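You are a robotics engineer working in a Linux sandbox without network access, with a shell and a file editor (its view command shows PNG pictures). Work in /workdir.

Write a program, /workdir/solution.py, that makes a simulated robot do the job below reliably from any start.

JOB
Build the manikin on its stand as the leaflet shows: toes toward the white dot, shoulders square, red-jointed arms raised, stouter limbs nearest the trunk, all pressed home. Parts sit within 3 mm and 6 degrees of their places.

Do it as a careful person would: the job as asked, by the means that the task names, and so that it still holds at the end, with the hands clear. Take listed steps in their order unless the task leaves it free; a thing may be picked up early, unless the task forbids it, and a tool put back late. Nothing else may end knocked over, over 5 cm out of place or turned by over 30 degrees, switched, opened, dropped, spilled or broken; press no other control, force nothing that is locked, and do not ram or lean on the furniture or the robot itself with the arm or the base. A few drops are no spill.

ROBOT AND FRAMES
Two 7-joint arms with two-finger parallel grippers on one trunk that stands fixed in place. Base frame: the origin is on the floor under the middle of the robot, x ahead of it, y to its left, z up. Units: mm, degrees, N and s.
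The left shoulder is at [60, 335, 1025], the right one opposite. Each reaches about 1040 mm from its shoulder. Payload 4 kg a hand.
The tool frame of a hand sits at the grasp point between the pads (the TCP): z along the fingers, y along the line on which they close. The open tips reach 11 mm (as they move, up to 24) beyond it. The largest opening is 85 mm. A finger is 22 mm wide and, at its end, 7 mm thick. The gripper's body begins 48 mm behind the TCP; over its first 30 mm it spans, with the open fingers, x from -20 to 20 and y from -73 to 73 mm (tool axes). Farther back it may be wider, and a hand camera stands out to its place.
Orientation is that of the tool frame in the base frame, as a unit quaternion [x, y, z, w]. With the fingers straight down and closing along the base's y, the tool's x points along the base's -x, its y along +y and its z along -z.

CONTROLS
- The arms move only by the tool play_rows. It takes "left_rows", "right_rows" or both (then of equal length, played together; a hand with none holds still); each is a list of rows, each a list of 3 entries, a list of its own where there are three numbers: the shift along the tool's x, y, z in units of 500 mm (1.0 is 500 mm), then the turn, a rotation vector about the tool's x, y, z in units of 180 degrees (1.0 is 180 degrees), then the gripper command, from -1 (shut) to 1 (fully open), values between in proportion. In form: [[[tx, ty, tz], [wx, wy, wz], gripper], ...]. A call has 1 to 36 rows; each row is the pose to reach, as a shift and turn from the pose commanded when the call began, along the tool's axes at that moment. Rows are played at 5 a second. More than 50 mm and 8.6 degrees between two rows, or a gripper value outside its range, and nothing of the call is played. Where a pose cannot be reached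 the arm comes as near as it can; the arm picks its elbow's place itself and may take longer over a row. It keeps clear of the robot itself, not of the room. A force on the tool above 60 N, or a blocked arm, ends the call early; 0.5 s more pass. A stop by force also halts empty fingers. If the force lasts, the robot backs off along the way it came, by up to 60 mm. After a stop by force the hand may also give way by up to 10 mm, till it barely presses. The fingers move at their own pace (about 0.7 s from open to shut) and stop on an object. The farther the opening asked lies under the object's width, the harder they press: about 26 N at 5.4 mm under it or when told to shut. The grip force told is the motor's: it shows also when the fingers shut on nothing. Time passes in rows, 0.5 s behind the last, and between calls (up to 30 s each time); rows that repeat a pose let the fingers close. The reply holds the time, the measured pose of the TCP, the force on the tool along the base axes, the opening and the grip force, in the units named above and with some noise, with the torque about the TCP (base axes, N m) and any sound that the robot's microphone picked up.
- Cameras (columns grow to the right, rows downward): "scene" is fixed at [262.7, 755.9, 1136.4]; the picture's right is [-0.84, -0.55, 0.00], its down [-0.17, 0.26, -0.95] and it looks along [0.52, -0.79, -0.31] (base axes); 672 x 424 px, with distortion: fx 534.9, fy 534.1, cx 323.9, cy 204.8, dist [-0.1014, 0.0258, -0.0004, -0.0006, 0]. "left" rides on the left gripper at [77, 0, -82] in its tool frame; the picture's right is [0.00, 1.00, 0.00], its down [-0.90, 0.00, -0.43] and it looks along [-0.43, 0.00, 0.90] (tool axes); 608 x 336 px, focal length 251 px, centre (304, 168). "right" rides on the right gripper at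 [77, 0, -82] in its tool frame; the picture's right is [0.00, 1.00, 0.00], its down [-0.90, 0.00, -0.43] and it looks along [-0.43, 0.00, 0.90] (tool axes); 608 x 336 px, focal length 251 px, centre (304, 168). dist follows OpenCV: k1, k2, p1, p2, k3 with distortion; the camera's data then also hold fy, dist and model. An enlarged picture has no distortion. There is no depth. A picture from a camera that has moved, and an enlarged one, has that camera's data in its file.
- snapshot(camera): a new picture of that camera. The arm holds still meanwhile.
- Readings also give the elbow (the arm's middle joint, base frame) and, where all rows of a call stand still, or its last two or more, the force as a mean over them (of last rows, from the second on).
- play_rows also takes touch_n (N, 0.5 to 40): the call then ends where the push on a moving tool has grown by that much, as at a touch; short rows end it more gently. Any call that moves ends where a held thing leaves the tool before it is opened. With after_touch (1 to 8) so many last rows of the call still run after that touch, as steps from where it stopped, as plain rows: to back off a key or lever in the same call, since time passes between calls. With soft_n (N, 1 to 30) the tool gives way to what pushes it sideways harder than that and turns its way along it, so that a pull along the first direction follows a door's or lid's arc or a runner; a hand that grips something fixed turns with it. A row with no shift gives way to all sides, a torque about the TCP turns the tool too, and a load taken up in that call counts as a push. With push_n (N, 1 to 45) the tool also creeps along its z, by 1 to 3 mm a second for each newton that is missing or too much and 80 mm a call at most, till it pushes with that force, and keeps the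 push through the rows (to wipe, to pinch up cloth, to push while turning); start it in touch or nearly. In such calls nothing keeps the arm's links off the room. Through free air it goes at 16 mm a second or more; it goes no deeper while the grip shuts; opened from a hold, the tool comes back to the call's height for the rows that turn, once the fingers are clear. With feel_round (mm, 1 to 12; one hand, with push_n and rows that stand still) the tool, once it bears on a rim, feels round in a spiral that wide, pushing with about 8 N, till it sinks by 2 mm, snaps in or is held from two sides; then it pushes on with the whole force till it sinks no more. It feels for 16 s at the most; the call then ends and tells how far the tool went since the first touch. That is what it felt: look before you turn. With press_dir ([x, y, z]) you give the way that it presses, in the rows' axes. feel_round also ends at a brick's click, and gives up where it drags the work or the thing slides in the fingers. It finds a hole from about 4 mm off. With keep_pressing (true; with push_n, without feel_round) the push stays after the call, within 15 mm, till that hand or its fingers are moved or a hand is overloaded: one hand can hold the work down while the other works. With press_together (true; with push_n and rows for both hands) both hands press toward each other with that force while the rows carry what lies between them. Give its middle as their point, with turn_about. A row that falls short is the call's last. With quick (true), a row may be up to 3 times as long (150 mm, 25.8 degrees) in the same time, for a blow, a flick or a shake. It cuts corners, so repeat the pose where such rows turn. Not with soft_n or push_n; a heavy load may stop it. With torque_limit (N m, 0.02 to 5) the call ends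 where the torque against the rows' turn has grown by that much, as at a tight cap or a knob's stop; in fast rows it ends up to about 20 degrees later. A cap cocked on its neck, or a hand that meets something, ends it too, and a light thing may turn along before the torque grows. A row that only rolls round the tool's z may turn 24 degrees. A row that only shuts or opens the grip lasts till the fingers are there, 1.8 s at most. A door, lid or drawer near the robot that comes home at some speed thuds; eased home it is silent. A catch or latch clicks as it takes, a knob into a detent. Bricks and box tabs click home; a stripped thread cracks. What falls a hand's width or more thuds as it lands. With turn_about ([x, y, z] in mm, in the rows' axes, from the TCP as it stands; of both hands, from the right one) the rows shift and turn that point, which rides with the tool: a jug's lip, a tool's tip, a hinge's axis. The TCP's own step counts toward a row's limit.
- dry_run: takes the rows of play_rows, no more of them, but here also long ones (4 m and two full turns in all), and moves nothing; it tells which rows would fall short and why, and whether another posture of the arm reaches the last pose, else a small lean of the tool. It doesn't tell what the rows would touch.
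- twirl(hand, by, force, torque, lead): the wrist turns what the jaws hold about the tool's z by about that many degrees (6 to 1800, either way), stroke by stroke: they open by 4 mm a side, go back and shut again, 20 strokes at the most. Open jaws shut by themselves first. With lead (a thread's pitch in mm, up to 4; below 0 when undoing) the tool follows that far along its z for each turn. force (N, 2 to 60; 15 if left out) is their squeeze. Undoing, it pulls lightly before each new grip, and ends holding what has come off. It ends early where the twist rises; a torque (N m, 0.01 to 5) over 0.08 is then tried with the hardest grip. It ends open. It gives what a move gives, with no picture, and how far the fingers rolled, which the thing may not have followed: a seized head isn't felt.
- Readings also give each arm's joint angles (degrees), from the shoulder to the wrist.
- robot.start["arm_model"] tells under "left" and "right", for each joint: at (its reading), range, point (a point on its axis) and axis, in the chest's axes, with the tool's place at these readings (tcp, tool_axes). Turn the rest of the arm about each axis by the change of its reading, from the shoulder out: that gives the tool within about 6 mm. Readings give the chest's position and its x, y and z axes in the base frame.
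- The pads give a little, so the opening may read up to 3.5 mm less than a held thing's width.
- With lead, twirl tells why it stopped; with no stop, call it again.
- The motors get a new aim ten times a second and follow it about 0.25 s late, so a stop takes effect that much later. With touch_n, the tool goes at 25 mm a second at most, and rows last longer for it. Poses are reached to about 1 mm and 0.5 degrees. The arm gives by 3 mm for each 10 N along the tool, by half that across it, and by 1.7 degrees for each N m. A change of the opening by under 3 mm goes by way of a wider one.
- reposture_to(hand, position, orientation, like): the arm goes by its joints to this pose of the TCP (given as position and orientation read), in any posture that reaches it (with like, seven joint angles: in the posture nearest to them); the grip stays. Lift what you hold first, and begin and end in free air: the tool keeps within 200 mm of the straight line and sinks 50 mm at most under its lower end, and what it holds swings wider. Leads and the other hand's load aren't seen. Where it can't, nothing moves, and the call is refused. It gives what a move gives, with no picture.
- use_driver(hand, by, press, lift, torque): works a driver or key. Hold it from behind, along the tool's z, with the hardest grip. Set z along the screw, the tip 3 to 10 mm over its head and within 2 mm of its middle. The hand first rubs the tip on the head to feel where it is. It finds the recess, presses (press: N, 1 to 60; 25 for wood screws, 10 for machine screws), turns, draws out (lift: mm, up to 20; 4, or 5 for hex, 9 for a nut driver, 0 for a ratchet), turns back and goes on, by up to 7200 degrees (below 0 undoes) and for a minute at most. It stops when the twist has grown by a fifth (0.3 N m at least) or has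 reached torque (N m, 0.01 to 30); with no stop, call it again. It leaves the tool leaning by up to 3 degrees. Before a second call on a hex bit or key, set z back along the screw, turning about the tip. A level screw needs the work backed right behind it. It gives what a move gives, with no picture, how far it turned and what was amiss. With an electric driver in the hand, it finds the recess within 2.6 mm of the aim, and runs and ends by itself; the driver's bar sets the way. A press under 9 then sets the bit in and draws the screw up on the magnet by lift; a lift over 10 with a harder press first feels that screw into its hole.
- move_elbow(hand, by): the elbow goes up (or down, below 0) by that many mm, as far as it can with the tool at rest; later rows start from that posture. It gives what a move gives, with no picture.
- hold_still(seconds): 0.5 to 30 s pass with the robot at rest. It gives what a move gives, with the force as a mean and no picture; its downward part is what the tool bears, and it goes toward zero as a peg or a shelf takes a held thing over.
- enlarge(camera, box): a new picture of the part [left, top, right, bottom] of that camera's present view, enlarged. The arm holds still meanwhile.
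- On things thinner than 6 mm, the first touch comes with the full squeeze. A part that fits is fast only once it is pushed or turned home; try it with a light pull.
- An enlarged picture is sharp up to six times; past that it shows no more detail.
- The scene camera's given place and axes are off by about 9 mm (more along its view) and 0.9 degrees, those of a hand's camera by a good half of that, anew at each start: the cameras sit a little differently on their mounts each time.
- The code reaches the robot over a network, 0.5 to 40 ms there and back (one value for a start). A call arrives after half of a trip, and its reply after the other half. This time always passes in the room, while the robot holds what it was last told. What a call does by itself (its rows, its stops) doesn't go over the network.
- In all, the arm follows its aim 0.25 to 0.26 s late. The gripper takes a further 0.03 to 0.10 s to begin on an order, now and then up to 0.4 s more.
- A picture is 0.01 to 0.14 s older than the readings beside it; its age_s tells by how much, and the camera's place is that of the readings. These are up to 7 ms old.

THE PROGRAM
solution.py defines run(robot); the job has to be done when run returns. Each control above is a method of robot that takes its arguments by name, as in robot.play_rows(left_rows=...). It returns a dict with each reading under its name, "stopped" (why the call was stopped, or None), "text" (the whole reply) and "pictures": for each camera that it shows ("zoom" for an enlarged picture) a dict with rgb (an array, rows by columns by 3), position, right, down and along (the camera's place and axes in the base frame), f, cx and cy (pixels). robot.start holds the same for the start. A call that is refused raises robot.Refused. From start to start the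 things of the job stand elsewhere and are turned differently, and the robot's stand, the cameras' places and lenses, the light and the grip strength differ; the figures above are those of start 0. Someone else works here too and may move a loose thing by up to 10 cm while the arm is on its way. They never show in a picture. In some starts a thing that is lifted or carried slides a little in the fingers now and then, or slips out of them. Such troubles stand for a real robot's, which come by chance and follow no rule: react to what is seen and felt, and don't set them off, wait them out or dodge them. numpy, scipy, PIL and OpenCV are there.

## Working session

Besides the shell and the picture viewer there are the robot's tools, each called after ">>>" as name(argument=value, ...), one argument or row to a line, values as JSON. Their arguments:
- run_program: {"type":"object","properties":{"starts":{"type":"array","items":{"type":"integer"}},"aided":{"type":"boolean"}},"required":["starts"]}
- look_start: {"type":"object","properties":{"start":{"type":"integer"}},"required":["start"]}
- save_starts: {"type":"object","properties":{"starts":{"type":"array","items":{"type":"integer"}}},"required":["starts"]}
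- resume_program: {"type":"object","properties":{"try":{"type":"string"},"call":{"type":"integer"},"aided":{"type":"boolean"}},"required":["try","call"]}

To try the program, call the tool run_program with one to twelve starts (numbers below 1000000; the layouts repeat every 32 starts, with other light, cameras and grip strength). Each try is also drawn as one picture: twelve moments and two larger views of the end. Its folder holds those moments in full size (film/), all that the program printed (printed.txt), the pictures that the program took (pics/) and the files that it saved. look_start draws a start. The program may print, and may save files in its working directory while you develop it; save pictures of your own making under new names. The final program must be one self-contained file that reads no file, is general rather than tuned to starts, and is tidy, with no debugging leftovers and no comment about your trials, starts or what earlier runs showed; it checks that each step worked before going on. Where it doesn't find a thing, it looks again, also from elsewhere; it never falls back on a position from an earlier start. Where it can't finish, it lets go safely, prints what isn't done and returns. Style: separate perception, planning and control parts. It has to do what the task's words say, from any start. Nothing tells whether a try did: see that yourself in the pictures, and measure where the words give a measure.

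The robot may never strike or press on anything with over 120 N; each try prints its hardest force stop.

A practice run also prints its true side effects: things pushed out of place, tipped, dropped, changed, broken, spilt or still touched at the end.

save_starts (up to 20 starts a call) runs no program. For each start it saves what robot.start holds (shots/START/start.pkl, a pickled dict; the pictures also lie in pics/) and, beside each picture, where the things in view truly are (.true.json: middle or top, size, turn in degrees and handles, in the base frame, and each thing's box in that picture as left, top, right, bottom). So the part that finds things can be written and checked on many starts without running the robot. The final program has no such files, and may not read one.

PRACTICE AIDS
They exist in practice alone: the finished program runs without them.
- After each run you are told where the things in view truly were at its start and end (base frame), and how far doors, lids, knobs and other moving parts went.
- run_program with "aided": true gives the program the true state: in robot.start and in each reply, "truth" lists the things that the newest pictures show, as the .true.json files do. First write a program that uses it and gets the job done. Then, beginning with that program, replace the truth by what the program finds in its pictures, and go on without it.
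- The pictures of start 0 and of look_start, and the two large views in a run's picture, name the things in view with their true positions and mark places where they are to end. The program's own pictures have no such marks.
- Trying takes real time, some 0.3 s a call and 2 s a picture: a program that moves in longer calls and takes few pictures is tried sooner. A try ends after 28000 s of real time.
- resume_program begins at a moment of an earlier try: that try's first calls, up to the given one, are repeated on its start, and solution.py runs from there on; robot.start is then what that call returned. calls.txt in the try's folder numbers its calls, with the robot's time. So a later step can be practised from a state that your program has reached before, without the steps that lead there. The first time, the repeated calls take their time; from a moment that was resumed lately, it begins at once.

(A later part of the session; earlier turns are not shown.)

```bash
cd /workdir && cat src/2_perception.py src/3_finding.py
```

```text
# ====================================================================== perception

@dataclass
class Mount:
    """How a hand's camera truly sits: a step in its own axes, and its arm's offset in the base frame."""
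    step: np.ndarray = field(default_factory=lambda: np.zeros(6))
    offset: np.ndarray = field(default_factory=lambda: np.zeros(3))

    def camera(self, told):
        return shift(self.offset) @ told @ pose_of(self.step)


class View:
    """One picture with its camera."""

    def __init__(self, picture, mount):
        axes = np.array([picture["right"], picture["down"], picture["along"]], float).T
        self.told = frame(Rotation.from_matrix(axes).as_matrix(), picture["position"])
        self.mount, self.focal = mount, picture["f"]
        self.middle = np.array([picture["cx"], picture["cy"]]) - 0.5
        self.rgb = cv2.GaussianBlur(picture["rgb"].astype(np.float32), (0, 0), 0.8)
        self.size = np.array(self.rgb.shape[1::-1])
        red, green, blue = np.log(self.rgb + 8).transpose(2, 0, 1)
        self.warmth, self.yellowness = red - blue, 2 * green - red - blue
        self.tones = np.dstack([self.warmth, self.yellowness, (red + green + blue) / 6])

    @property
    def pose(self):
        return self.mount.camera(self.told)

    @property
    def tool(self):
        return shift(self.mount.offset) @ self.told @ inverse(CAMERA_MOUNT)

    def project(self, points, pose=None):
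        seen = apply(inverse(self.pose if pose is None else pose), points)
        return self.middle + self.focal * seen[..., :2] / np.maximum(seen[..., 2:], 1)

    def ray(self, pixel):
        pixel = np.asarray(pixel, float)
        return np.append((pixel - self.middle) / self.focal, np.ones(pixel.shape[:-1] + (1,)), -1) @ self.pose[:3, :3].T

    def on_level(self, pixel, height):
        eye, ray = self.pose[:3, 3], self.ray(pixel)
        return eye + ray * (height - eye[2]) / np.minimum(ray[..., 2:], -1e-6)

    def scale(self, point):
        """Pixels for each mm at that point."""
        return self.focal / max(apply(inverse(self.pose), point)[2], 1)

    def shows(self, pixels, border=3):
        return ((pixels >= border) & (pixels <= self.size - 1 - border)).all(-1)

    def silhouette(self, bodies, materials=None):
        mask = np.zeros(self.warmth.shape, np.uint8)
        for body in bodies:
            for piece in body.kind.pieces:
                if materials is None or piece.material in materials:
                    pixels = np.clip(self.project(apply(body.pose, piece.points)), -4000, 4000)
                    cv2.fillConvexPoly(mask, cv2.convexHull((pixels * 8).astype(np.int32)), 1, shift=3)
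        return mask > 0

    def edge_maps(self, slack):
        """For each of eight directions, how strong an edge lies within slack pixels."""
        tones = cv2.GaussianBlur(self.tones, (0, 0), 0.8)
        across, down = (cv2.Sobel(tones, -1, dx, 1 - dx) / 8 for dx in (1, 0))
        xx, xy, yy = (across * across).sum(2), (across * down).sum(2), (down * down).sum(2)
        strength = np.clip(np.sqrt(xx + yy) / 0.06 - 0.25, 0, 1)
        direction = np.arctan2(2 * xy, xx - yy)
        disc = cv2.getStructuringElement(cv2.MORPH_ELLIPSE, (2 * slack + 1,) * 2)
        return np.array([cv2.GaussianBlur(cv2.dilate(strength * np.maximum(np.cos(direction - angle), 0) ** 2, disc),
                                          (0, 0), 0.6 * slack) for angle in np.arange(8) * np.pi / 4])

    def edges(self, pixels, normals, reach):
        """The colour edges next to these pixels along their normals: how far off, and whether there is one."""
        steps = np.arange(-reach - 2, reach + 2.01, 0.5)
        at = (pixels[:, None] + steps[:, None] * normals[:, None]).astype(np.float32)
        tones, rgb = (np.linalg.norm(np.gradient(cv2.remap(image, at, None, cv2.INTER_LINEAR,
                                                           borderMode=cv2.BORDER_REPLICATE), axis=1), axis=2) * 2
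                      for image in (self.tones, self.rgb))
        peaks = (tones >= np.roll(tones, 1, 1)) & (tones >= np.roll(tones, -1, 1)) & (abs(steps) <= reach)
        merit = np.sqrt(tones) * peaks * np.exp(-0.5 * (steps / reach) ** 2)
        best = merit.argmax(1)
        rows = np.arange(len(best))
        weight = rgb ** 3 * (abs(steps - steps[best, None]) <= 2) + 1e-9
        return (weight * steps).sum(1) / weight.sum(1), (merit[rows, best] > 0) & (tones[rows, best] > 0.035)


@dataclass
class Outline:
    """Points of a body, in its own frame, that lie on its visible outline in a view."""
    view: View
    points: np.ndarray
    normals: np.ndarray
    piece: np.ndarray

    def only(self, keep):
        return Outline(self.view, self.points[keep], self.normals[keep], self.piece[keep])


def trace(body, view, others=(), spacing=4.0):
    """The outline of a body's pieces, without what is hidden or lies against the same material."""
    points, normals, owners = [], [], []
    for index, piece in enumerate(body.kind.pieces):
        pixels = view.project(apply(body.pose, piece.points))
        ring = cv2.convexHull(pixels.astype(np.float32), returnPoints=False)[:, 0]
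        ring = np.r_[ring, ring[0]]
        sides = np.diff(pixels[ring], axis=0)
        along = np.r_[0, np.cumsum(np.linalg.norm(sides, axis=1))]
        at = np.linspace(0, along[-1], int(np.clip(along[-1] / spacing, 8, 200)) + 1)[1:] - 1e-3
        points.append(np.column_stack([np.interp(at, along, column) for column in piece.points[ring].T]))
        normals.append(unit(sides[np.searchsorted(along, at) - 1] @ [[0, -1], [1, 0]]))
        owners.append(np.full(len(at), index))
    outline = Outline(view, *map(np.concatenate, (points, normals, owners)))
    outline = outline.only(view.shows(view.project(apply(body.pose, outline.points))))

    camera = view.pose
    beside = apply(body.pose, outline.points) + outline.normals @ camera[:3, :2].T * 1.5 / view.scale(body.centre)
    materials = np.array([piece.material for piece in body.kind.pieces])[outline.piece]
    keep = np.ones(len(beside), bool)
    for other in (body, *others):
        eye, ends = apply(inverse(other.pose), camera[:3, 3]), apply(inverse(other.pose), beside)
        for index, piece in enumerate(other.kind.pieces):
            near = keep & (np.linalg.norm(np.cross(unit(ends - eye), piece.centre - eye), axis=1) < piece.radius)
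            if other is body:
                near &= outline.piece != index
            if near.any():
                enters, leaves = piece.crossing(eye, ends[near])
                keep[near] = (enters >= leaves) | ((enters > 0.9995) & (materials[near] != piece.material))
    return outline.only(keep)


def search(outlines, place, spread):
    """The step, within about three spreads, whose pose place(step) lays the outlines best on edges."""
    random = np.random.default_rng(0)
    steps = np.vstack([np.zeros(6), random.normal(size=(2500, 6)) * spread * 1.3])
    for slack, scatter in ((6, 0.25), (3, 0.1), (2, 0)):
        poses, merit = place(steps), -0.008 * ((steps / spread) ** 2).sum(1)
        for outline in outlines:
            few = outline.only(slice(None, None, len(outline.points) // 90 + 1))
            pixels = np.clip(outline.view.project(apply(poses, few.points)).round(), 0, outline.view.size - 1).astype(int)
            direction = (bearing(few.normals) / 22.5).round().astype(int) % 8
            merit += outline.view.edge_maps(slack)[direction, pixels[..., 1], pixels[..., 0]].mean(1)
        best = steps[np.argsort(-merit)[:30]]
        steps = np.vstack([best, np.repeat(best, 40, 0) + random.normal(size=(1200, 6)) * spread * scatter])
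    return best[0]


@dataclass
class Fit:
    """A fitted body, and for each view which points of its outline lie on an edge."""
    body: Body
    hits: list

    @property
    def support(self):
        """The share of the outline that lies on edges."""
        return np.concatenate(self.hits).mean() if self.hits else 0.0

    @property
    def good(self):
        return self.support > 0.62


def fit(body, views, spread, others=(), about=None, wide=True):
    """Lays a body's outline on the edges in the views.

    spread says how far it may shift and turn along the axes of the pose about (the base's, at its centre)."""
    spread = np.maximum(spread, 1e-3)
    about = shift(body.centre) if about is None else about

    def place(step):
        return about @ pose_of(step) @ inverse(about) @ body.pose

    def outlines_at(step):
        outlines = [trace(Body(body.kind, place(step)), view, others) for view in views]
        return [outline for outline in outlines if len(outline.points) >= 12]

    def match(step, reach):
        for outline in outlines_at(step):
            pixels = outline.view.project(apply(place(step), outline.points))
            off, found = outline.view.edges(pixels, outline.normals, reach)
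            yield outline, pixels + off[:, None] * outline.normals, found, off

    def misses(step, matches):
        pose = place(step)
        return np.concatenate([((outline.view.project(apply(pose, outline.points)) - edge) * outline.normals).sum(1)[found]
                               for outline, edge, found, _ in matches] + [np.zeros(0)])

    step = search(outlines_at(np.zeros(6)), place, spread) if wide else np.zeros(6)
    for reach in (5, 4, 3, 2.5):
        matches = list(match(step, reach))
        for _ in range(3):
            miss = misses(step, matches)
            slopes = np.column_stack([(misses(step + nudge, matches) - miss) * 100 for nudge in np.eye(6) * 0.01])
            weighted = slopes.T * 0.25 / (1 + (miss / (0.4 * reach)) ** 2)
            step = step - np.linalg.solve(weighted @ slopes + np.diag(spread ** -2.0), weighted @ miss + step / spread ** 2)
    return Fit(Body(body.kind, place(step)), [found & (abs(off) < 2) for _, _, found, off in match(step, 3)])


def plan_view(view, image, height, xs, ys):
    """An image of the view, laid flat on a level plane over the grid xs, ys."""
    grid = np.dstack(np.meshgrid(xs, ys, [height], indexing="ij"))
    return cv2.remap(image, view.project(grid).astype(np.float32), None, cv2.INTER_LINEAR, borderMode=cv2.BORDER_REPLICATE)


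def spot_stand(view, table):
    """Roughly where the middle of the stand's top is: the most disc-like patch of brown on the table."""
    xs, ys = np.arange(520, 960, 3.0), np.arange(-420, 420, 3.0)
    brown = plan_view(view, np.clip(view.warmth - view.yellowness, 0, 1), table + STAND_HEIGHT / 2, xs, ys)
    radius = np.hypot(*np.mgrid[-27:28, -27:28]) * 3
    disc, ring = radius < STAND_RADIUS - 6, (radius > STAND_RADIUS + 10) & (radius < 81)
    match = cv2.filter2D(brown, -1, disc / disc.sum() - ring / ring.sum())
    row, column = np.unravel_index(match.argmax(), match.shape)
    return np.array([xs[row], ys[column], table + STAND_HEIGHT]) if match.max() > 0.2 else None


def find_stand(view, middle, others=()):
    """Fits the stand near that middle: first its rim, then the white dot and the pins."""
    disc = Body(Kind("disc", 0, STAND.pieces[0]), shift(middle + (0, 6, 0)))
    disc = fit(disc, [view], [5, 5, 4, 0, 0, 0], others).body
    poses = [disc.pose @ shift(0, -6, 0) @ turn("z", yaw) @ shift(0, 6, 0) for yaw in range(0, 360, 3)]
    circle = np.c_[np.cos(np.arange(12) * np.pi / 6), np.sin(np.arange(12) * np.pi / 6), np.zeros(12)]
    inner, outer = (cv2.remap(np.log(view.rgb[..., 2] + 8), view.project(apply(np.array(poses), STAND.pieces[1].centre + r * circle))
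                              .astype(np.float32), None, cv2.INTER_LINEAR, borderMode=cv2.BORDER_REPLICATE) for r in (3, 10))
    stand = Body(STAND, poses[np.argmax(inner.mean(1) - outer.mean(1))])
    return fit(stand, [view], [2, 2, 2, 0.5, 0.5, 3], others)


def calibrate(sightings, mounts):
    """Sets the mounts so that all sightings (view, fitted stand) agree, and gives the stand."""
    seen = [inverse(view.pose) @ stand.pose for view, stand in sightings]
    first = sightings[0][1].pose
    level = shift(first[:3, 3]) @ turn("z", bearing(first[:3, 0]))

    def misses(x):
        mounts[0].step, mounts[1].step, mounts[1].offset = x[:6], x[6:12], x[12:15]
        stand = level @ pose_of([*x[15:18], 0, 0, x[18]])
        out = [x[:15] / ([4] * 3 + [0.4] * 3 + [4] * 3 + [0.4] * 3 + [1] * 3)]
        for (view, _), relative in zip(sightings, seen):
            found = view.pose @ relative
            miss, ray = found[:3, 3] - stand[:3, 3], unit(stand[:3, 3] - view.pose[:3, 3])
            out += [np.cross(ray, miss) / 0.15, [ray @ miss / 1.0], step_of(inverse(stand) @ found)[3:] / (0.6, 0.6, 0.25)]
        return np.concatenate(out)

    start = np.r_[mounts[0].step, mounts[1].step, mounts[1].offset, np.zeros(4)]
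    x = least_squares(misses, least_squares(misses, start).x, loss="soft_l1", f_scale=1.5).x
    return Body(STAND, level @ pose_of([*x[15:18], 0, 0, x[18]])), np.sqrt(np.mean(misses(x) ** 2))


def find_mats(view, table):
    """The blue mats that lie wholly in the view."""
    xs, ys = np.arange(540, 960, 2.0), np.arange(-560, 560, 2.0)
    warmth = plan_view(view, view.warmth, table + MAT_HEIGHT, xs, ys)
    blue = cv2.morphologyEx((warmth < np.median(warmth) - 0.27).astype(np.uint8), cv2.MORPH_OPEN, np.ones((5, 5), np.uint8))
    for contour in cv2.findContours(blue, cv2.RETR_EXTERNAL, cv2.CHAIN_APPROX_SIMPLE)[0]:
        (row, column), (length, width), angle = cv2.minAreaRect(contour[..., ::-1].copy())
        pose = shift(xs[0] + 2 * row, ys[0] + 2 * column, table) @ turn("z", angle)
        mat = Body(Kind("mat", 180, block((-length, -width, 0), (length, width, MAT_HEIGHT))), pose)
        if min(length, width) > 40 and view.shows(view.project(apply(pose, mat.kind.points))).all():
            yield mat


@dataclass
class Patch:
    """A patch of wood colour in a view: its pixels, their middle, and about where that lies."""
    rows: np.ndarray
    columns: np.ndarray
    pixel: np.ndarray
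    spot: np.ndarray
    whole: bool


def patches(view, ground, known):
    """The patches of wood colour, of a part's size, that the known bodies don't explain."""
    scale = view.scale(view.on_level(view.size / 2, ground.table))
    window = np.ones((int(50 * scale) | 1,) * 2, np.uint8)
    backdrop = cv2.morphologyEx(cv2.medianBlur(view.warmth, 5), cv2.MORPH_OPEN, window)
    wood = (view.warmth - backdrop > 0.22 + 0.35 * np.clip(-backdrop, 0, 1)) | (view.rgb[..., :2].min(2) > 245)
    brush = np.ones((3, 3), np.uint8)
    wood &= cv2.dilate(view.silhouette(known).astype(np.uint8), brush, iterations=int(scale) + 1) == 0
    count, labels, boxes, middles = cv2.connectedComponentsWithStats(cv2.morphologyEx(wood.astype(np.uint8), cv2.MORPH_OPEN, brush))
    for label in range(1, count):
        left, top, width, height, area = boxes[label]
        spot = view.on_level(middles[label], ground.table + 22)
        if 45 < area / view.scale(spot) ** 2 < 4000:
            rows, columns = np.nonzero(labels == label)
            if np.percentile(view.warmth[rows, columns], 85) > 0.25:
                whole = view.shows(np.array([[left, top], [left + width, top + height]]), 2).all()
                yield Patch(rows, columns, middles[label], spot, whole)


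def overlap(body, view, patch):
    """How well a body's silhouette covers a patch, and its pose slid along the ground to where it does so best."""
    corner = np.array([patch.columns.min(), patch.rows.min()]) - 40
    drawn = np.zeros((np.ptp(patch.rows) + 80, np.ptp(patch.columns) + 80), np.uint8)
    for piece in body.kind.pieces[::-1]:
        hull = cv2.convexHull(((view.project(apply(body.pose, piece.points)) - corner) * 8).astype(np.int32))
        cv2.fillConvexPoly(drawn, hull, 1 if piece.material == "steel" else 2, shift=3)
    moments = cv2.moments((drawn == 2).astype(np.uint8))
    middle = np.array([moments["m10"], moments["m01"]]) / max(moments["m00"], 1)
    move = (patch.pixel - corner - middle).round().astype(int)
    covered = np.roll(drawn, move[::-1], (0, 1))[patch.rows - corner[1], patch.columns - corner[0]]
    slide = view.on_level(patch.pixel, body.centre[2]) - view.on_level(middle + corner, body.centre[2])
    return (covered == 2).sum() / (moments["m00"] + (covered == 0).sum()), shift(slide) @ body.pose


def rest_on(ground, kind, orientation, view, pixel):
    """A body in that orientation, resting on the ground where its middle shows at the pixel."""
    rise = apply(kind.set_down(orientation, np.zeros(3)), kind.centre)[2]
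    for level in ground.table + np.array([STAND_HEIGHT, MAT_HEIGHT, 0]):
        spot = view.on_level(pixel, level + rise) - rise * UP
        if ground.level(spot) >= level - 0.1:
            break
    return Body(kind, kind.set_down(orientation, spot))


def identify(view, patch, ground, others):
    """The part, standing or lying, that explains a patch best, with a score; None where none does."""
    guesses = []
    for kind in PARTS:
        for index, rest in enumerate(kind.rests):
            headings = range(0, 360 if index else max(kind.period, 1), 15)
            tried = [(*overlap(rest_on(ground, kind, turn("z", heading) @ rest, view, patch.pixel), view, patch), kind)
                     for heading in headings]
            tried.sort(key=lambda guess: -guess[0])
            guesses += [(share - 0.03 * (index > 0), pose, kind) for share, pose, kind in tried[:1 + (kind is FOOT)]]
    guesses.sort(key=lambda guess: -guess[0])
    results = []
    for share, pose, kind in guesses[:5]:
        if share > max(0.5, guesses[0][0] - 0.1):
            body = Body(kind, pose)
            lean = 0 if body.upright else 3
            found = fit(body, [view], [1, 1, 0.3, lean, lean, 6 if kind.period or lean else 0], others)
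            if found.good:
                results.append((found.support + overlap(found.body, view, patch)[0] - 0.02 * lean, found.body))
    return max(results, key=lambda result: result[0], default=(0, None))
```

```bash
cd /workdir && cat src/4_planning.py
```

```text
# ======================================================================== planning

SIDES = {"left": 1, "right": -1}
WRIST_LENGTH, LONGEST_REACH = 309.5, 724.0
OPEN_TO_PICK, OPEN_TO_RELEASE = 11.0, 3.5
BACK_OFF, STAND_OFF = 45.0, 27.0


def box_distance(points, boxes):
    outside = np.maximum(boxes[:, 0] - points[..., None, :], points[..., None, :] - boxes[:, 1])
    return np.linalg.norm(np.maximum(outside, 0), axis=-1) + np.minimum(outside.max(-1), 0)


def clearance(pose, boxes, bodies, ground, enough=6.0):
    """The smallest gap between boxes at that pose and the bodies or the ground, counted up to enough."""
    corners = apply(pose, np.concatenate([np.where(high, boxes[:, 1], boxes[:, 0])
                                          for high in itertools.product((False, True), repeat=3)]))
    gap = min(enough, (corners[:, 2] - ground.level(corners, 6)).min())
    if gap < 0 or not bodies:
        return gap
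    to_boxes = inverse(pose)
    rough = box_distance(apply(to_boxes, [body.centre for body in bodies]), boxes)
    for body, distances in zip(bodies, rough):
        near = distances - body.kind.radius < gap
        if near.any():
            gap = min(gap, box_distance(apply(to_boxes @ body.pose, body.kind.skin), boxes[near]).min())
    return gap


def wrist_of(tool):
    return tool[..., :3, 3] - WRIST_LENGTH * tool[..., :3, 2]


class Reach:
    """What tool poses suit an arm."""

    def __init__(self, side, shoulder):
        self.side, self.shoulder = side, shoulder

    def strain(self, tool):
        """A cost that grows as the arm stretches or twists, infinite out of reach."""
        stretch = np.linalg.norm(wrist_of(tool) - self.shoulder, axis=-1)
        toward = bearing(tool[..., :3, 3] - self.shoulder)
        twist = abs(wrapped(bearing(tool[..., :3, 1]) + 90 - toward))
        sideways = abs(tool[..., 2, 1])
        cost = (np.maximum(stretch - 670, 0) / 40) ** 2 + (twist / 70) ** 2 + 10 * sideways
        cost += np.maximum(-self.side * tool[..., 1, 3] - 80, 0) / 100
        possible = (stretch < LONGEST_REACH) & (stretch > 380) & (sideways < 0.3) & (tool[..., 2, 2] < -0.25)
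        return np.where(possible, cost, np.inf)

    def home(self, height):
        return shift(600, 270 * self.side, height) @ leaning(-10 * self.side, 42)


@dataclass
class Grasp:
    """The tool's pose in the part's frame, the part's width there, and how much worse it is than the best."""
    tool: np.ndarray
    width: float
    cost: float


def grasps(kind, leans):
    """Ways to hold a part with the jaws closing square to its axis."""
    spins = {0: [0], 180: [0, 10, -10, 20, -20, 90], 360: [0, 180]}[kind.period]
    pad_points = [(0, 11), (0, 7), (5, 6), (7, 4), (-7, 4), (8, 3)]
    for spin, lean, (front, height), (across, depth) in itertools.product(spins, leans, GRIP_POINTS[kind], pad_points):
        tool = leaning(90 + spin, lean)
        around = apply(inverse(shift(0, front, height) @ tool), kind.skin)
        width = np.ptp(around[np.hypot(around[:, 0], around[:, 2]) < 9, 1])
        skew = abs(wrapped(spin, 90))
        margin = min(11 - abs(across), depth) - width / 3 * np.sin(np.radians(skew))
        cost = 0.4 * max(7 - margin, 0) + (skew / 14) ** 2 + ((lean - 42) / 15) ** 2 + 0.1 * abs(front)
        yield Grasp(shift(0, front, height) @ tool @ shift(-across, 0, depth - fingertip(width)), width, cost)


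def alike(kind):
    """The turns that leave a part looking the same."""
    return np.array([turn("z", angle) for angle in range(0, 360, kind.period or 10)])


def tightness(gap):
    return np.inf if gap < 0.5 else 2.5 / gap - 2.5 / 6


def best_pose(reach, tools, gap_at):
    """Of these tool poses the one with the least strain and tightness: its cost and its index."""
    strains, best = reach.strain(tools), (np.inf, None)
    for index in np.argsort(strains):
        if strains[index] >= best[0]:
            break
        cost = strains[index] + tightness(gap_at(tools[index]))
        if cost < best[0]:
            best = cost, index
    return best


@dataclass
class Move:
    """One part's way: the hand, the grasp, and the part's pose as it is taken and as it is left."""
    hand: str
    part: Body
    grasp: Grasp
    taken: np.ndarray
    left: np.ndarray
    cost: float


def plan_move(reaches, part, goals, bodies, ground, leans=(35, 45), opening_there=OPEN_TO_RELEASE):
    """The best way for either hand to bring a part to one of the goal poses, or None."""
    others = [body for body in bodies if body is not part]
    here, there = part.pose @ alike(part.kind), np.concatenate([goal @ alike(part.kind) for goal in goals])
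    best = None
    for grasp in sorted(grasps(part.kind, leans), key=lambda grasp: grasp.cost):
        if best and grasp.cost >= best.cost:
            break

        def gap_here(tool):
            return min(clearance(tool, gripper_boxes(grasp.width + more), others, ground) for more in (0, OPEN_TO_PICK))

        def gap_there(tool):
            boxes = gripper_boxes(grasp.width + opening_there)
            return min(clearance(pose, boxes, others, ground) for pose in (tool, shift(5 * UP) @ tool, shift(11 * UP) @ tool))

        for hand, reach in reaches.items():
            cost, start = best_pose(reach, here @ grasp.tool, gap_here)
            if grasp.cost + cost < (best.cost if best else np.inf):
                more, end = best_pose(reach, there @ grasp.tool, gap_there)
                if grasp.cost + cost + more < (best.cost if best else np.inf):
                    best = Move(hand, part, grasp, here[start], there[end], grasp.cost + cost + more)
    return best


def plan_step(reaches, parts, seats, bodies, ground):
    """The next move of a leaflet's step, chosen so that the step's other part can follow: the move and its seat's index."""
    options = []
    for part, seat in itertools.product(parts, range(len(seats))):
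        move = plan_move(reaches, part, [seats[seat]], bodies, ground)
        if move is None:
            continue
        rest = [body for body in bodies if body is not part] + [Body(part.kind, move.left)]
        later = [plan_move(reaches, other, [seats[1 - seat]], rest, ground) for other in parts if other is not part and len(seats) > 1]
        options.append((move.cost + sum(then.cost if then else 20 for then in later), move, seat))
    return min(options, key=lambda option: option[0], default=(0, None, None))[1:]


def between(start, end, step=35.0, twist=7.5):
    """Poses along the straight way from start to end, without start."""
    change = step_of(inverse(start) @ end)
    count = int(np.ceil(max(np.linalg.norm(change[:3]) / step, np.linalg.norm(change[3:]) / twist, 1)))
    return list(start @ pose_of(np.arange(1, count + 1)[:, None] / count * change))


def at_height(pose, height):
    return shift(max(height - pose[2, 3], 0) * UP) @ pose


def route(reach, start, end, opening, bodies, ground, held=None):
    """Waypoints from start to end that keep the hand, and the body it holds (in the tool frame), clear."""
    boxes = gripper_boxes(opening)

    def gap_at(tool):
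        gap = clearance(tool, boxes, bodies, ground, 14)
        if held is not None:
            bounds = np.array([[held.kind.points.min(0), held.kind.points.max(0)]])
            gap = min(gap, clearance(tool @ held.pose, bounds, bodies, ground, 14))
        return gap

    def shortfall(way):
        poses = [pose for a, b in zip([start] + way, way) for pose in between(a, b, 10, 5)]
        return max(min(14, *[gap - 1 + 0.2 * np.linalg.norm(pose[:3, 3] - last[:3, 3]) for last, gap in ends]) - gap_at(pose)
                   for pose in poses)

    ends = [(start, gap_at(start)), (end, gap_at(end))]
    top = max(start[2, 3], end[2, 3])
    ways = [[end]]
    for rise in (0, 25, 55, 100):
        over = [at_height(start, top + rise), at_height(end, top + rise)]
        ways += [[over[0], end], [over[1], end], over + [end]]
    for rise in (0, 60, 130):
        ways.append([at_height(start, top + rise), reach.home(max(top + rise, ground.table + 150)), at_height(end, top + rise), end])
    tried = []
    for way in ways:
        tried.append(shortfall(way))
        if tried[-1] <= 0:
            return way
    return ways[int(np.argmin(tried))]


def looking_at(point, heading, lean, distance, above=0.0, aside=0.0, roll=0.0):
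    """The tool pose from which the camera sees the point that far above and aside of its picture's middle."""
    tool = leaning(heading, lean) @ turn("z", roll)
    ray = unit(np.array([np.tan(np.radians(aside)), -np.tan(np.radians(above)), 1]))
    return shift(point - apply(tool @ CAMERA_MOUNT, ray * distance)) @ tool


def hands_apart(one, other):
    """The gap between two hands at these tool poses, each taken from its fingers to behind its wrist."""
    spine = np.array([[0, 0, z] for z in range(0, -400, -30)] + [[70, 0, -85]])
    return np.linalg.norm(apply(one, spine)[:, None] - apply(other, spine), axis=2).min() - 120


def watching_pose(reach, point, table, busy=()):
    """A pose from which a hand sees the point from its own side, clear of the other hand's busy poses."""
    poses = []
    for distance, direction in ((250, 70), (260, 85), (290, 95), (340, 95), (420, 85)):
        tool = leaning(-reach.side * (direction - 45), 50)
        eye = point - apply(turn("z", -reach.side * direction), [distance, 0, 0])
        eye[2] = max(point[2] + 0.66 * distance, table + 215)
        poses.append(shift(eye - apply(tool, CAMERA_MOUNT[:3, 3])) @ tool)
        if all(hands_apart(poses[-1], pose) > 50 for pose in busy):
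            break
    return poses[-1]


class Joints:
    """An arm's joints, to name the posture that it should take."""

    def __init__(self, model, chest, side):
        self.side, self.at, self.limits = side, np.array(model["at"]), np.transpose(model["range"])
        self.points, self.axes = apply(chest, model["point"]), unit(np.array(model["axis"]) @ chest[:3, :3].T)
        self.tool = chest @ frame(np.transpose(model["tool_axes"]), model["tcp"])

    def forward(self, angles):
        """The tool's pose and the joints' places."""
        pose, places = np.eye(4), []
        for point, axis, change in zip(self.points, self.axes, angles - self.at):
            places.append(apply(pose, point))
            pose = pose @ shift(point) @ pose_of(np.r_[0, 0, 0, axis * change]) @ shift(-point)
        return pose @ self.tool, places

    def solve(self, goal, swivel=40):
        """Joint angles for a tool pose with the elbow swung outward from straight up."""
        def misses(angles):
            tool, (_, shoulder, _, elbow, _, wrist, _) = self.forward(angles)
            outward = unit(np.cross(UP, wrist - shoulder))
            upward = np.cross(unit(wrist - shoulder), outward)
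            swung = np.degrees(np.arctan2((elbow - shoulder) @ outward * self.side, (elbow - shoulder) @ upward))
            return np.r_[step_of(inverse(goal) @ tool) * (1, 1, 1, 3, 3, 3), 0.1 * (swung - swivel)]

        tries = [least_squares(misses, [-20, 55, -55, 95, bend, 40, roll], bounds=self.limits, max_nfev=40)
                 for bend, roll in ((90, -70), (20, 90), (90, 140))]
        return min(tries, key=lambda result: round(result.cost, 1)).x
```

```bash
cd /workdir && cat src/5_control.py src/6_job.py dbg.py mk.sh
```

```text
# ========================================================================= control

class Setback(Exception):
    """A step did not work; looking again and trying anew may help."""


class Arm:
    """One arm with its gripper and camera."""

    def __init__(self, robot, name):
        self.robot, self.name, self.reading = robot, name, robot.start
        model, chest = robot.start["arm_model"][name], frame(np.transpose(robot.start["chest axes"]), robot.start["chest position"])
        self.joints = Joints(model, chest, SIDES[name])
        self.reach = Reach(SIDES[name], self.joints.points[1])
        self.mount, self.bias = Mount(), np.zeros(3)
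        self.opening, self.held = 85.0, None
        self.sounds = ""

    def read(self, what):
        return np.array(self.reading[f"{self.name}_{what}"], float)

    def note(self, reading):
        self.reading = reading
        self.sounds += " ".join(line for line in reading["text"].splitlines() if line.startswith("heard"))
        return reading["stopped"]

    @property
    def pose(self):
        """The tool's pose in the frame in which the cameras measure."""
        return frame(Rotation.from_quat(self.read("orientation")).as_matrix(), self.read("position") + self.bias)

    @property
    def width(self):
        return float(self.read("gripper_width"))

    @property
    def force(self):
        return self.read("mean force" if f"{self.name}_mean force" in self.reading else "contact_force")

    def rows(self, poses, start):
        steps = [step_of(inverse(start) @ pose) for pose in poses]
        return [[(step[:3] / 500).tolist(), (step[3:] / 180).tolist(), float(np.clip(self.opening / 42.5 - 1, -1, 1))]
                for step in steps]

    def play(self, poses, **options):
        return self.note(self.robot.play_rows(**{f"{self.name}_rows": self.rows(poses, self.pose)}, **options))

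    def follow(self, way, step=35.0, **options):
        """Moves along the waypoints; gives why it was stopped, if it was."""
        poses = [pose for a, b in zip([self.pose] + way, way) for pose in between(a, b, step)]
        while poses:
            batch, poses = poses[:18], poses[18:]
            if np.linalg.norm(batch[0][:3, 3] - self.pose[:3, 3]) > 48 or np.linalg.norm(step_of(inverse(self.pose) @ batch[0])[3:]) > 8.4:
                raise Setback(f"the {self.name} arm fell behind on its way")
            stopped = self.play(batch + batch[-1:] * (1 if poses else 2), **options)
            if stopped:
                return stopped
        return None

    def go(self, *way, step=35.0):
        """Moves along the waypoints through free air, and makes sure that it has arrived."""
        for way in (list(way), [way[-1]], [way[-1]]):
            stopped = self.follow(way, step)
            if stopped:
                raise Setback(f"the {self.name} arm was stopped: {stopped}")
            miss = step_of(inverse(self.pose) @ way[-1])
            if np.linalg.norm(miss[:3]) < 3 and np.linalg.norm(miss[3:]) < 2:
                return
        raise Setback(f"the {self.name} arm does not reach its pose")

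    def settle(self, *way, within=0.45):
        """Ends exactly on the last waypoint.  Each try comes from the same side, to take up the joints' play alike."""
        pose = way[-1]
        run_up = shift(5 * unit(way[-2][:3, 3] - pose[:3, 3])) @ pose
        for way in (way[:-1], (), ()):
            self.go(*way, run_up, pose, step=15)
            if np.linalg.norm(self.pose[:3, 3] - pose[:3, 3]) < within:
                return

    def nudge(self, offset):
        """A short shift in the base frame, from the pose last commanded."""
        poses = between(self.pose, shift(offset) @ self.pose, 1.5)
        self.play(poses + poses[-1:] * 2)

    def reposture(self, pose):
        """Goes to a pose by the joints, into the posture with the elbow up and out."""
        try:
            self.note(self.robot.reposture_to(hand=self.name, position=(pose[:3, 3] - self.bias).tolist(),
                                              orientation=Rotation.from_matrix(pose[:3, :3]).as_quat().tolist(),
                                              like=self.joints.solve(pose).tolist()))
        except self.robot.Refused as refusal:
            raise Setback(f"the {self.name} arm finds no posture: {refusal}")

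    def set_fingers(self, opening):
        self.opening = float(np.clip(opening, 0, 85))
        self.play([self.pose] * 3)

    def feel(self):
        self.note(self.robot.hold_still(seconds=0.6))
        return self.force

    def take_in(self, picture):
        view = View(picture, self.mount)
        self.bias = view.tool[:3, 3] - self.read("position")
        return view

    def snapshot(self):
        return self.take_in(self.robot.snapshot(camera=self.name)["pictures"][self.name])

    def zoom(self, points, margin=12.0):
        """An enlarged picture of these points with a margin in mm, or None if they are out of view."""
        whole = self.robot.start["pictures"][self.name]
        seen = apply(inverse(self.pose @ CAMERA_MOUNT @ pose_of(self.mount.step)), np.atleast_2d(points))
        if seen[:, 2].min() < 30:
            return None
        size = np.array(whole["rgb"].shape[1::-1])
        pixels = np.array([whole["cx"], whole["cy"]]) + whole["f"] * seen[:, :2] / seen[:, 2:]
        middle = (pixels.min(0) + pixels.max(0)) / 2
        if (middle < 0).any() or (middle > size).any():
            return None
        share = np.clip(((np.ptp(pixels, axis=0) + 2 * margin * whole["f"] / seen[:, 2].mean()) / size).max(), 1 / 6, 1)
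        corner = np.clip(middle - share * size / 2, 0, size * (1 - share))
        box = np.r_[corner, corner + share * size].round().astype(int).tolist()
        return self.take_in(self.robot.enlarge(camera=self.name, box=box)["pictures"]["zoom"])

    def ease(self, rest, down=0.0):
        """Gives way to what pushes the tool sideways, while going down by so much; gives the force then."""
        self.nudge(0.17 * (self.force - rest) * (1, 1, 0) - down * UP)
        print("   ", self.pose[:3, 3], (self.force - rest).round(1), self.read("ft_torque"), self.width, self.sounds)
        return self.force - rest

    def unload(self, rest):
        """Backs off until the tool barely presses."""
        for _ in range(8):
            force = self.force - rest
            if force[2] < 2.5 and np.linalg.norm(force[:2]) < 1.5:
                return
            self.ease(rest, -np.clip(0.7 * (force[2] - 1.5), 0, 5))


def press_home(arm, seat, snaps):
    """Lowers the held part onto its pin and presses till it snaps in; seat is the tool's pose when it is there."""
    rest = arm.force
    arm.sounds = ""
    print("  seat", seat[:3, 3], arm.pose[:3, 3] - seat[:3, 3])
    for _ in range(16):
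        if arm.pose[2, 3] - seat[2, 3] > 3 and (arm.force - rest)[2] < 1:
            arm.follow([shift((seat[2, 3] - 0.5 - arm.pose[2, 3]) * UP) @ arm.pose], step=1.5, touch_n=4)
        force = arm.ease(rest, 0.0 if "snap" in arm.sounds else np.clip(0.4 * (arm.force - rest)[2], 1.5, 3))
        gap = arm.pose[2, 3] - seat[2, 3]
        if "snap" in arm.sounds or force[2] > (6 if gap > 3.5 else 10) or gap < -4:
            break
    arm.unload(rest)
    return "snap" in arm.sounds or (not snaps and gap < 1.5 and force[2] > 6)


# ============================================================================= job

# Heading, lean, distance, the stand's angles above and aside in the picture, and roll, for the left hand.
CALIBRATION_VIEWS = [(-26, 40, 290, 0, 0, 0), (-20, 62, 260, 0, 0, 0), (-50, 45, 220, -5, 0, 0), (-26, 45, 230, 0, 0, 45),
                     (-26, 45, 230, 0, 0, -45), (10, 36, 200, -5, 0, 0), (-25, 50, 300, 13, 34, 0)]


class Builder:
    """Knows what stands where, and builds the figure step by step."""

    def __init__(self, robot):
        self.arms = {name: Arm(robot, name) for name in SIDES}
        self.reaches = {name: arm.reach for name, arm in self.arms.items()}
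        self.ground = None
        self.loose = []
        self.placed = {}

    @property
    def figure(self):
        return [self.ground.stand, *self.placed.values()]

    @property
    def bodies(self):
        return self.figure + self.loose

    @property
    def hands(self):
        return [fingers(arm.pose, arm.width) for arm in self.arms.values()]

    def other(self, arm):
        return next(other for other in self.arms.values() if other is not arm)

    def travel(self, arm, pose):
        opening = arm.width if arm.held else arm.opening
        arm.go(*route(arm.reach, arm.pose, pose, opening, self.bodies, self.ground, arm.held))

    # ----- getting to know the table

    def survey_pose(self, arm, table):
        return shift(540, 300 * arm.reach.side, table + 160) @ leaning(-10 * arm.reach.side, 52)

    def set_up(self):
        table = 740.0
        wide, sightings, middle = [], [], None
        for arm in self.arms.values():
            arm.reposture(self.survey_pose(arm, table))
        for arm in self.arms.values():
            side = arm.reach.side
            wide.append(arm.snapshot())
            middle = spot_stand(wide[-1], table) if middle is None else middle
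            for heading, lean, distance, above, aside, roll in CALIBRATION_VIEWS:
                arm.go(looking_at(middle, heading * side, lean, distance, above, aside * side, roll))
                view = arm.zoom(middle + 55 * np.array([[1, 0, 0], [-1, 0, 0], [0, 1, 0], [0, -1, 0]]), 22)
                found = find_stand(view, middle, self.hands)
                if found.good:
                    sightings.append((view, found.body))
            arm.go(self.survey_pose(arm, table))
        stand, misfit = calibrate(sightings, [arm.mount for arm in self.arms.values()])
        table = stand.pose[2, 3] - STAND_HEIGHT
        self.ground = Ground(table, stand)
        for view in wide:
            self.ground.mats += [mat for mat in find_mats(view, table)
                                 if all(np.linalg.norm(mat.centre - known.centre) > 100 for known in self.ground.mats)]
        for arm in self.arms.values():
            self.scan(arm)

    def scan(self, arm):
        """Adds the parts that the arm sees from where it is and that aren't known yet."""
        hands = self.hands
        wide = arm.snapshot()
        spots = [patch.spot for patch in patches(wide, self.ground, self.bodies + hands)
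                 if 560 < patch.spot[0] < 900 and -30 < patch.spot[1] * arm.reach.side < 560]
        while spots:
            first = min(spots, key=lambda spot: abs(spot[1]))
            group = [spot for spot in spots if abs(spot[0] - first[0]) < 50 and abs(spot[1] - first[1]) < 130]
            spots = [spot for spot in spots if not any(spot is member for member in group)]
            view = arm.zoom(group, 42)
            for patch in patches(view, self.ground, self.bodies + hands) if view else ():
                if patch.whole and min(np.linalg.norm(patch.spot - spot) for spot in group) < 20:
                    score, body = identify(view, patch, self.ground, self.bodies + hands)
                    if score > 1.5:
                        self.loose.append(body)

    def find_figure(self):
        """Makes sure where the stand is, with what is built on it."""
        stand = self.ground.stand
        whole = Body(Kind("figure", 360, *[Piece(piece.material, apply(inverse(stand.pose) @ body.pose, piece.points))
                                           for body in self.figure for piece in body.kind.pieces]), stand.pose)
        for looking in (None, *self.arms.values()):
            if looking:
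                middle = spot_stand(looking.snapshot(), self.ground.table)
                view = middle is not None and looking.zoom(middle, 80)
                if not view:
                    continue
                pose = find_stand(view, middle, self.hands).body.pose
                whole.pose = shift(*pose[:2, 3], stand.pose[2, 3]) @ turn("z", bearing(pose[:3, 0]))
            views = [arm.zoom(apply(whole.pose, whole.kind.points)) for arm in self.arms.values()]
            found = fit(whole, [view for view in views if view], [2, 2, 0, 0, 0, 2], self.hands)
            if found.good:
                change = found.body.pose @ inverse(stand.pose)
                for body in self.figure:
                    body.pose = change @ body.pose
                return
        raise Setback("the stand is not to be seen")

    def survey(self):
        """Looks at everything anew."""
        for arm in self.arms.values():
            self.travel(arm, self.survey_pose(arm, self.ground.table))
        self.find_figure()
        self.loose = []
        for arm in self.arms.values():
            self.scan(arm)

    # ----- one part

    def bearers(self, across, height):
        """The pins that hold the part at this seat, each with the body that it belongs to."""
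        planned = apply(self.ground.stand.pose, (across, 0, height))
        pins = [(apply(body.pose, base), body) for body in self.figure for base in body.kind.pins]
        return [(base, body) for base, body in pins if abs(base[2] - planned[2]) < 4 and np.linalg.norm(base - planned) < 17]

    def seat(self, across, height):
        """Where a part belongs: square to the stand, on the pins that bear it."""
        return frame(self.ground.stand.pose[:3, :3], np.mean([base for base, _ in self.bearers(across, height)], 0))

    def watch(self, watcher, point, busy):
        watcher.opening = 20
        self.travel(watcher, watching_pose(watcher.reach, point, self.ground.table, busy))

    def pick(self, arm, move):
        part, grasp, pose = move.part, move.grasp, move.taken
        others = [body for body in self.bodies if body is not part]
        arm.opening = grasp.width + OPEN_TO_PICK
        for back_off in (110, BACK_OFF):
            self.travel(arm, pose @ grasp.tool @ shift(0, 0, -back_off))
            view = arm.zoom(apply(pose, part.kind.points))
            found = fit(Body(part.kind, pose), [view], [2, 2, 0.1, 0, 0, 3 * (part.kind.period > 0)], others + self.hands)
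            if not found.good:
                raise Setback(f"the {part.kind.name} is not where it was")
            pose = found.body.pose
        tool = pose @ grasp.tool
        arm.settle(tool @ shift(0, 0, -BACK_OFF + 10), tool, within=0.6)
        arm.set_fingers(0)
        self.loose.remove(part)
        arm.held = Body(part.kind, inverse(arm.pose) @ pose)
        if abs(arm.width - grasp.width + 1.5) > 3:
            raise Setback(f"the fingers missed the {part.kind.name}")
        arm.go(shift(25 * UP) @ arm.pose, step=10)

    def see_held(self, arm, views):
        """Measures how the part lies in the fingers."""
        kind, pose = arm.held.kind, arm.pose @ arm.held.pose
        jaws, axis = arm.pose[:3, 1], pose[:3, 2]
        axes = np.column_stack([unit(np.cross(jaws, axis)), jaws, np.cross(unit(np.cross(jaws, axis)), jaws)])
        about = frame(axes, apply(pose, (0, *GRIP_POINTS[kind][0])))
        spin = kind.period > 0
        found = None
        for spread in ([1, 0.6, 1, 0.5, 0.7, 1.5 * spin], [2, 0.7, 2, 0.7, 4, 2 * spin], [5, 1, 5, 1.5, 14, 6 * spin]):
            looser = fit(Body(kind, pose), views, spread, self.figure + self.hands, about)
            if found is None or looser.support > found.support + 0.08:
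                found = looser
            if found.support > 0.87:
                break
        if not found.good:
            raise Setback(f"the {kind.name} is not seen in the fingers")
        arm.held = Body(kind, inverse(arm.pose) @ found.body.pose)

    def see_bearers(self, across, height, views, held):
        for body in {body for _, body in self.bearers(across, height)}:
            others = [other for other in self.figure if other is not body] + self.hands + [held]
            found = fit(body, views, [0.7, 0.7, 0.2, 0.1, 0.1, 0], others, wide=body.kind is not STAND)
            if not found.good:
                raise Setback("the figure is not where it was")
            body.pose = found.body.pose

    def mount(self, arm, move, across, height):
        watcher, kind = self.other(arm), arm.held.kind
        spin = frame((inverse(self.seat(across, height)) @ move.left)[:3, :3])
        lift = (20 if kind is HIP else 13) * UP

        def tool_at_seat():
            return self.seat(across, height) @ spin @ inverse(arm.held.pose)

        back = -unit(tool_at_seat()[:3, 2] * (1, 1, 0))
        seat = self.seat(across, height)[:3, 3]
        near_seat = [seat - 25 * UP, seat + 10 * UP]
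        self.travel(arm, shift(lift + 110 * back + 30 * UP) @ tool_at_seat())
        self.see_bearers(across, height, [watcher.zoom(near_seat, 25)], Body(kind, arm.pose @ arm.held.pose))
        for _ in range(3):
            self.travel(arm, shift(lift + STAND_OFF * back) @ tool_at_seat())
            points = np.vstack([apply(arm.pose @ arm.held.pose, kind.points), *near_seat])
            views = [arm.zoom(points), watcher.zoom(points)]
            self.see_held(arm, views)
            self.see_bearers(across, height, views, Body(kind, arm.pose @ arm.held.pose))
            tool = tool_at_seat()
            arm.settle(shift(lift + 1.5 * UP) @ tool, shift(lift - 3.5 * UP) @ tool)
            if press_home(arm, tool, kind is not HIP):
                break
            arm.go(shift(lift) @ tool, step=5)
        else:
            raise Setback(f"the {kind.name} does not snap in")
        part = Body(kind, arm.pose @ arm.held.pose)
        arm.set_fingers(arm.width + OPEN_TO_RELEASE)
        arm.held = None
        self.placed[across, height] = part
        arm.go(*[arm.pose @ shift(0, 0, -back_off) for back_off in (3, 8, 16, 30, 60)])
        points = apply(part.pose, kind.points)
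        found = fit(part, [arm.zoom(points), watcher.zoom(points)], [1, 1, 1, 1, 1, 2 * (kind.period > 0)], self.figure[:-1] + self.hands)
        part.pose = found.body.pose
        print("  DEV", kind.name, step_of(inverse(self.ground.stand.pose @ shift(across, 0, height) @ spin) @ part.pose))

    def open_step(self):
        """The leaflet's first step that isn't done, with its empty seats."""
        for kind, height, places in LEAFLET:
            places = [across for across in places if (across, height) not in self.placed]
            if places:
                return kind, height, places
        return None

    def add_part(self, kind, height, places):
        parts = [body for body in self.loose if body.kind is kind]
        move, index = plan_step(self.reaches, parts, [self.seat(x, height) for x in places], self.bodies, self.ground)
        if move is None:
            raise Setback(f"no {kind.name} can be taken")
        arm = self.arms[move.hand]
        taking, leaving = move.taken @ move.grasp.tool, move.left @ move.grasp.tool
        busy = [taking, taking @ shift(0, 0, -110), leaving, leaving @ shift(0, 0, -110)]
        self.watch(self.other(arm), move.left[:3, 3] + 15 * UP, busy)
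        self.pick(arm, move)
        self.mount(arm, move, places[index], height)

    def build(self):
        if self.ground is None:
            self.set_up()
        setbacks = 0
        while self.open_step():
            try:
                self.add_part(*self.open_step())
            except Setback as setback:
                print("SETBACK", setback)
                setbacks += 1
                for arm in self.arms.values():
                    if arm.held and arm.width < 3:
                        arm.held = None
                    if arm.pose[0, 3] > 600:
                        arm.go(shift(25 * UP) @ arm.pose if arm.held else arm.pose @ shift(0, 0, -40), step=8)
                if setbacks > 3:
                    break
                self.survey()
                if any(arm.held for arm in self.arms.values()):
                    break
        for arm in self.arms.values():
            self.travel(arm, arm.reach.home(self.ground.table + 260))


def run(robot):
    Builder(robot).build()


# ---- development only
import pickle as _pk, time as _tm, traceback as _tb, sys as _sys, os as _os
np.set_printoptions(precision=2, suppress=True, linewidth=170)
_fit, _run, _N = fit, run, [0]
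_LOG = open('log.txt', 'w', buffering=1)
_print = print
def print(*a, **k): _print(*a, file=_LOG, **k)
def _draw(view, b, others, txt):
    im = np.clip(view.rgb, 0, 255).astype(np.uint8).copy()
    o = trace(b, view, others)
    if len(o.points):
        px = view.project(apply(b.pose, o.points)); off, ok = view.edges(px, o.normals, 3); ok &= abs(off) < 2
        for p, k in zip(px, ok): cv2.circle(im, tuple((p * 16).astype(int).tolist()), 12, (0, 255, 0) if k else (255, 0, 255), -1, cv2.LINE_AA, 4)
    cv2.putText(im, txt, (4, 14), 0, .5, (255, 255, 0), 1, cv2.LINE_AA)
    return im
def fit(body, views, spread, others=(), about=None, wide=True):
    f = _fit(body, views, spread, others, about, wide)
    who = _sys._getframe(1).f_code.co_name
    if who not in ('identify', 'find_stand'):
        _N[0] += 1
        A = shift(body.centre) if about is None else about
        print(f'  fit{_N[0]} {who} {body.kind.name}', step_of(inverse(A) @ f.body.pose @ inverse(body.pose) @ A), '%.2f' % f.support, [(len(h), int(100 * h.mean())) for h in f.hits], 'at', f.body.pose[:3, 3], 'tilt %.1f' % angle_between(f.body.pose[:3, 2], UP))
        cv2.imwrite(f'fit{_N[0]:03}.jpg', np.hstack([_draw(v, f.body, others, f'{_N[0]} {who} {body.kind.name}') for v in views])[..., ::-1])
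        _pk.dump((body.kind.name, body.pose, [v._pic for v in views], [v.mount for v in views and []], [(v.mount.step, v.mount.offset) for v in views], spread, about, wide, [(o.kind.name, o.pose, o.kind.points if o.kind.name == 'fingers' else None) for o in others]), open(f'fit{_N[0]:03}.pkl', 'wb'))
    return f
_vinit = View.__init__
def _vi(s, picture, mount):
    _vinit(s, picture, mount); s._pic = picture
View.__init__ = _vi
_note = Arm.note
def _n(s, r):
    ex = [x for x in r['text'].split('\n') if x and not x.startswith(('stop', 'left_', 'right_', 'chest', 'time_s', 'left joints', 'right joints'))]
    if ex or r['stopped']: print('   >>', s.name, r['time_s'], _sys._getframe(2).f_code.co_name, (r['stopped'] or '')[:70], ex)
    return _note(s, r)
Arm.note = _n
_ps = plan_step
def plan_step(*a, **k):
    m, i = r = _ps(*a, **k)
    if m:
        t, l = m.taken @ m.grasp.tool, m.left @ m.grasp.tool
        print(f'PLAN {m.part.kind.name} {m.hand} at {m.part.centre.round()} az {bearing(t[:3,2]):.0f} {bearing(l[:3,2]):.0f} lean {angle_between(l[:3,2],-UP):.0f} w {m.grasp.width:.1f} cost {m.grasp.cost:.1f} {m.cost:.1f}')
    else: print('PLAN none')
    return r
_cal = calibrate
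def calibrate(s, m):
    r = _cal(s, m); print('CAL', len(s), step_of(r[0].pose), round(r[1], 2), m[0].step, m[1].step, m[1].offset); return r
_id = identify
def identify(v, p, *a):
    sc, b = r = _id(v, p, *a); print('  id', p.spot.round(), round(sc, 2), b and (b.kind.name, b.upright)); return r
_sf = Arm.set_fingers
def _s(s, o):
    _sf(s, o); print('  fingers', s.name, round(o, 1), s.width, s.read('grip_force'), s.force, s.read('joint angles').round(), s.reading['time_s'])
Arm.set_fingers = _s
_CALLS = [0]
class _R:
    def __init__(s, r): s._r = r; s.start = r.start; s.Refused = r.Refused
    def __getattr__(s, n):
        f = getattr(s._r, n)
        def g(**k):
            _CALLS[0] += 1
            return f(**k)
        return g
_KINDS = {k.name: k for k in PARTS + [STAND] + [v for v in list(globals().values()) if isinstance(v, Kind)]}
class _P(_pk.Pickler):
    def persistent_id(s, o):
        if isinstance(o, Kind) and _KINDS.get(o.name) is o: return ('K', o.name)
        if isinstance(o, _R): return ('R', 0)
        if isinstance(o, type) and globals().get(o.__name__) is o: return ('C', o.__name__)
        if isinstance(o, (Kind, Piece, Body, Ground, Mount, Arm, Builder, Reach, Joints)): 
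            if id(o) not in s.seen:
                s.seen[id(o)] = o; return ('N', id(o), type(o).__name__, o.__dict__)
            return ('O', id(o))
class _U(_pk.Unpickler):
    def persistent_load(s, p):
        if p[0] == 'K': return _KINDS[p[1]]
        if p[0] == 'R': return s.robot
        if p[0] == 'C': return globals()[p[1]]
        o = s.seen.setdefault(p[1], None)
        if o is None: o = s.seen[p[1]] = object.__new__(globals()[p[2]])
        if p[0] == 'N': o.__dict__.update(p[3])
        return o
def _save(b):
    with open(f'state{_CALLS[0]:04}.pkl', 'wb') as f:
        p = _P(f); p.seen = {}; p.dump((b, {k: {**v, 'rgb': v['rgb'][:, :, :1] * 0} for k, v in b.arms['left'].robot.start['pictures'].items() if k != 'scene'}))
    print('STATE', _CALLS[0], len(b.placed))
def _load(name, robot):
    u = _U(open(name, 'rb')); u.seen = {}; u.robot = robot
    return u.load()
_ap = Builder.add_part
def _a(s, *a):
    _save(s); return _ap(s, *a)
Builder.add_part = _a
def run(robot):
    robot = _R(robot); t0 = _tm.time()
    try:
        if robot.start['time_s'] > 1:
            name = open('/workdir/resume.txt').read().strip()
            b, pics = _load(name, robot); _CALLS[0] = int(name[-8:-4])
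            robot.start['pictures'] = pics
            for a in b.arms.values(): a.reading = robot.start; a.sounds = ''
            b.build()
        else: _run(robot)
    except Exception: print(_tb.format_exc()); _print(_tb.format_exc()[-150:])
    print('REAL', round(_tm.time() - t0), 'CPU', round(_tm.process_time()))
cd /workdir; cat src/[1-8]*.py > solution.py; [ "$1" = final ] || cat dbg.py >> solution.py; python -c "import solution"
```

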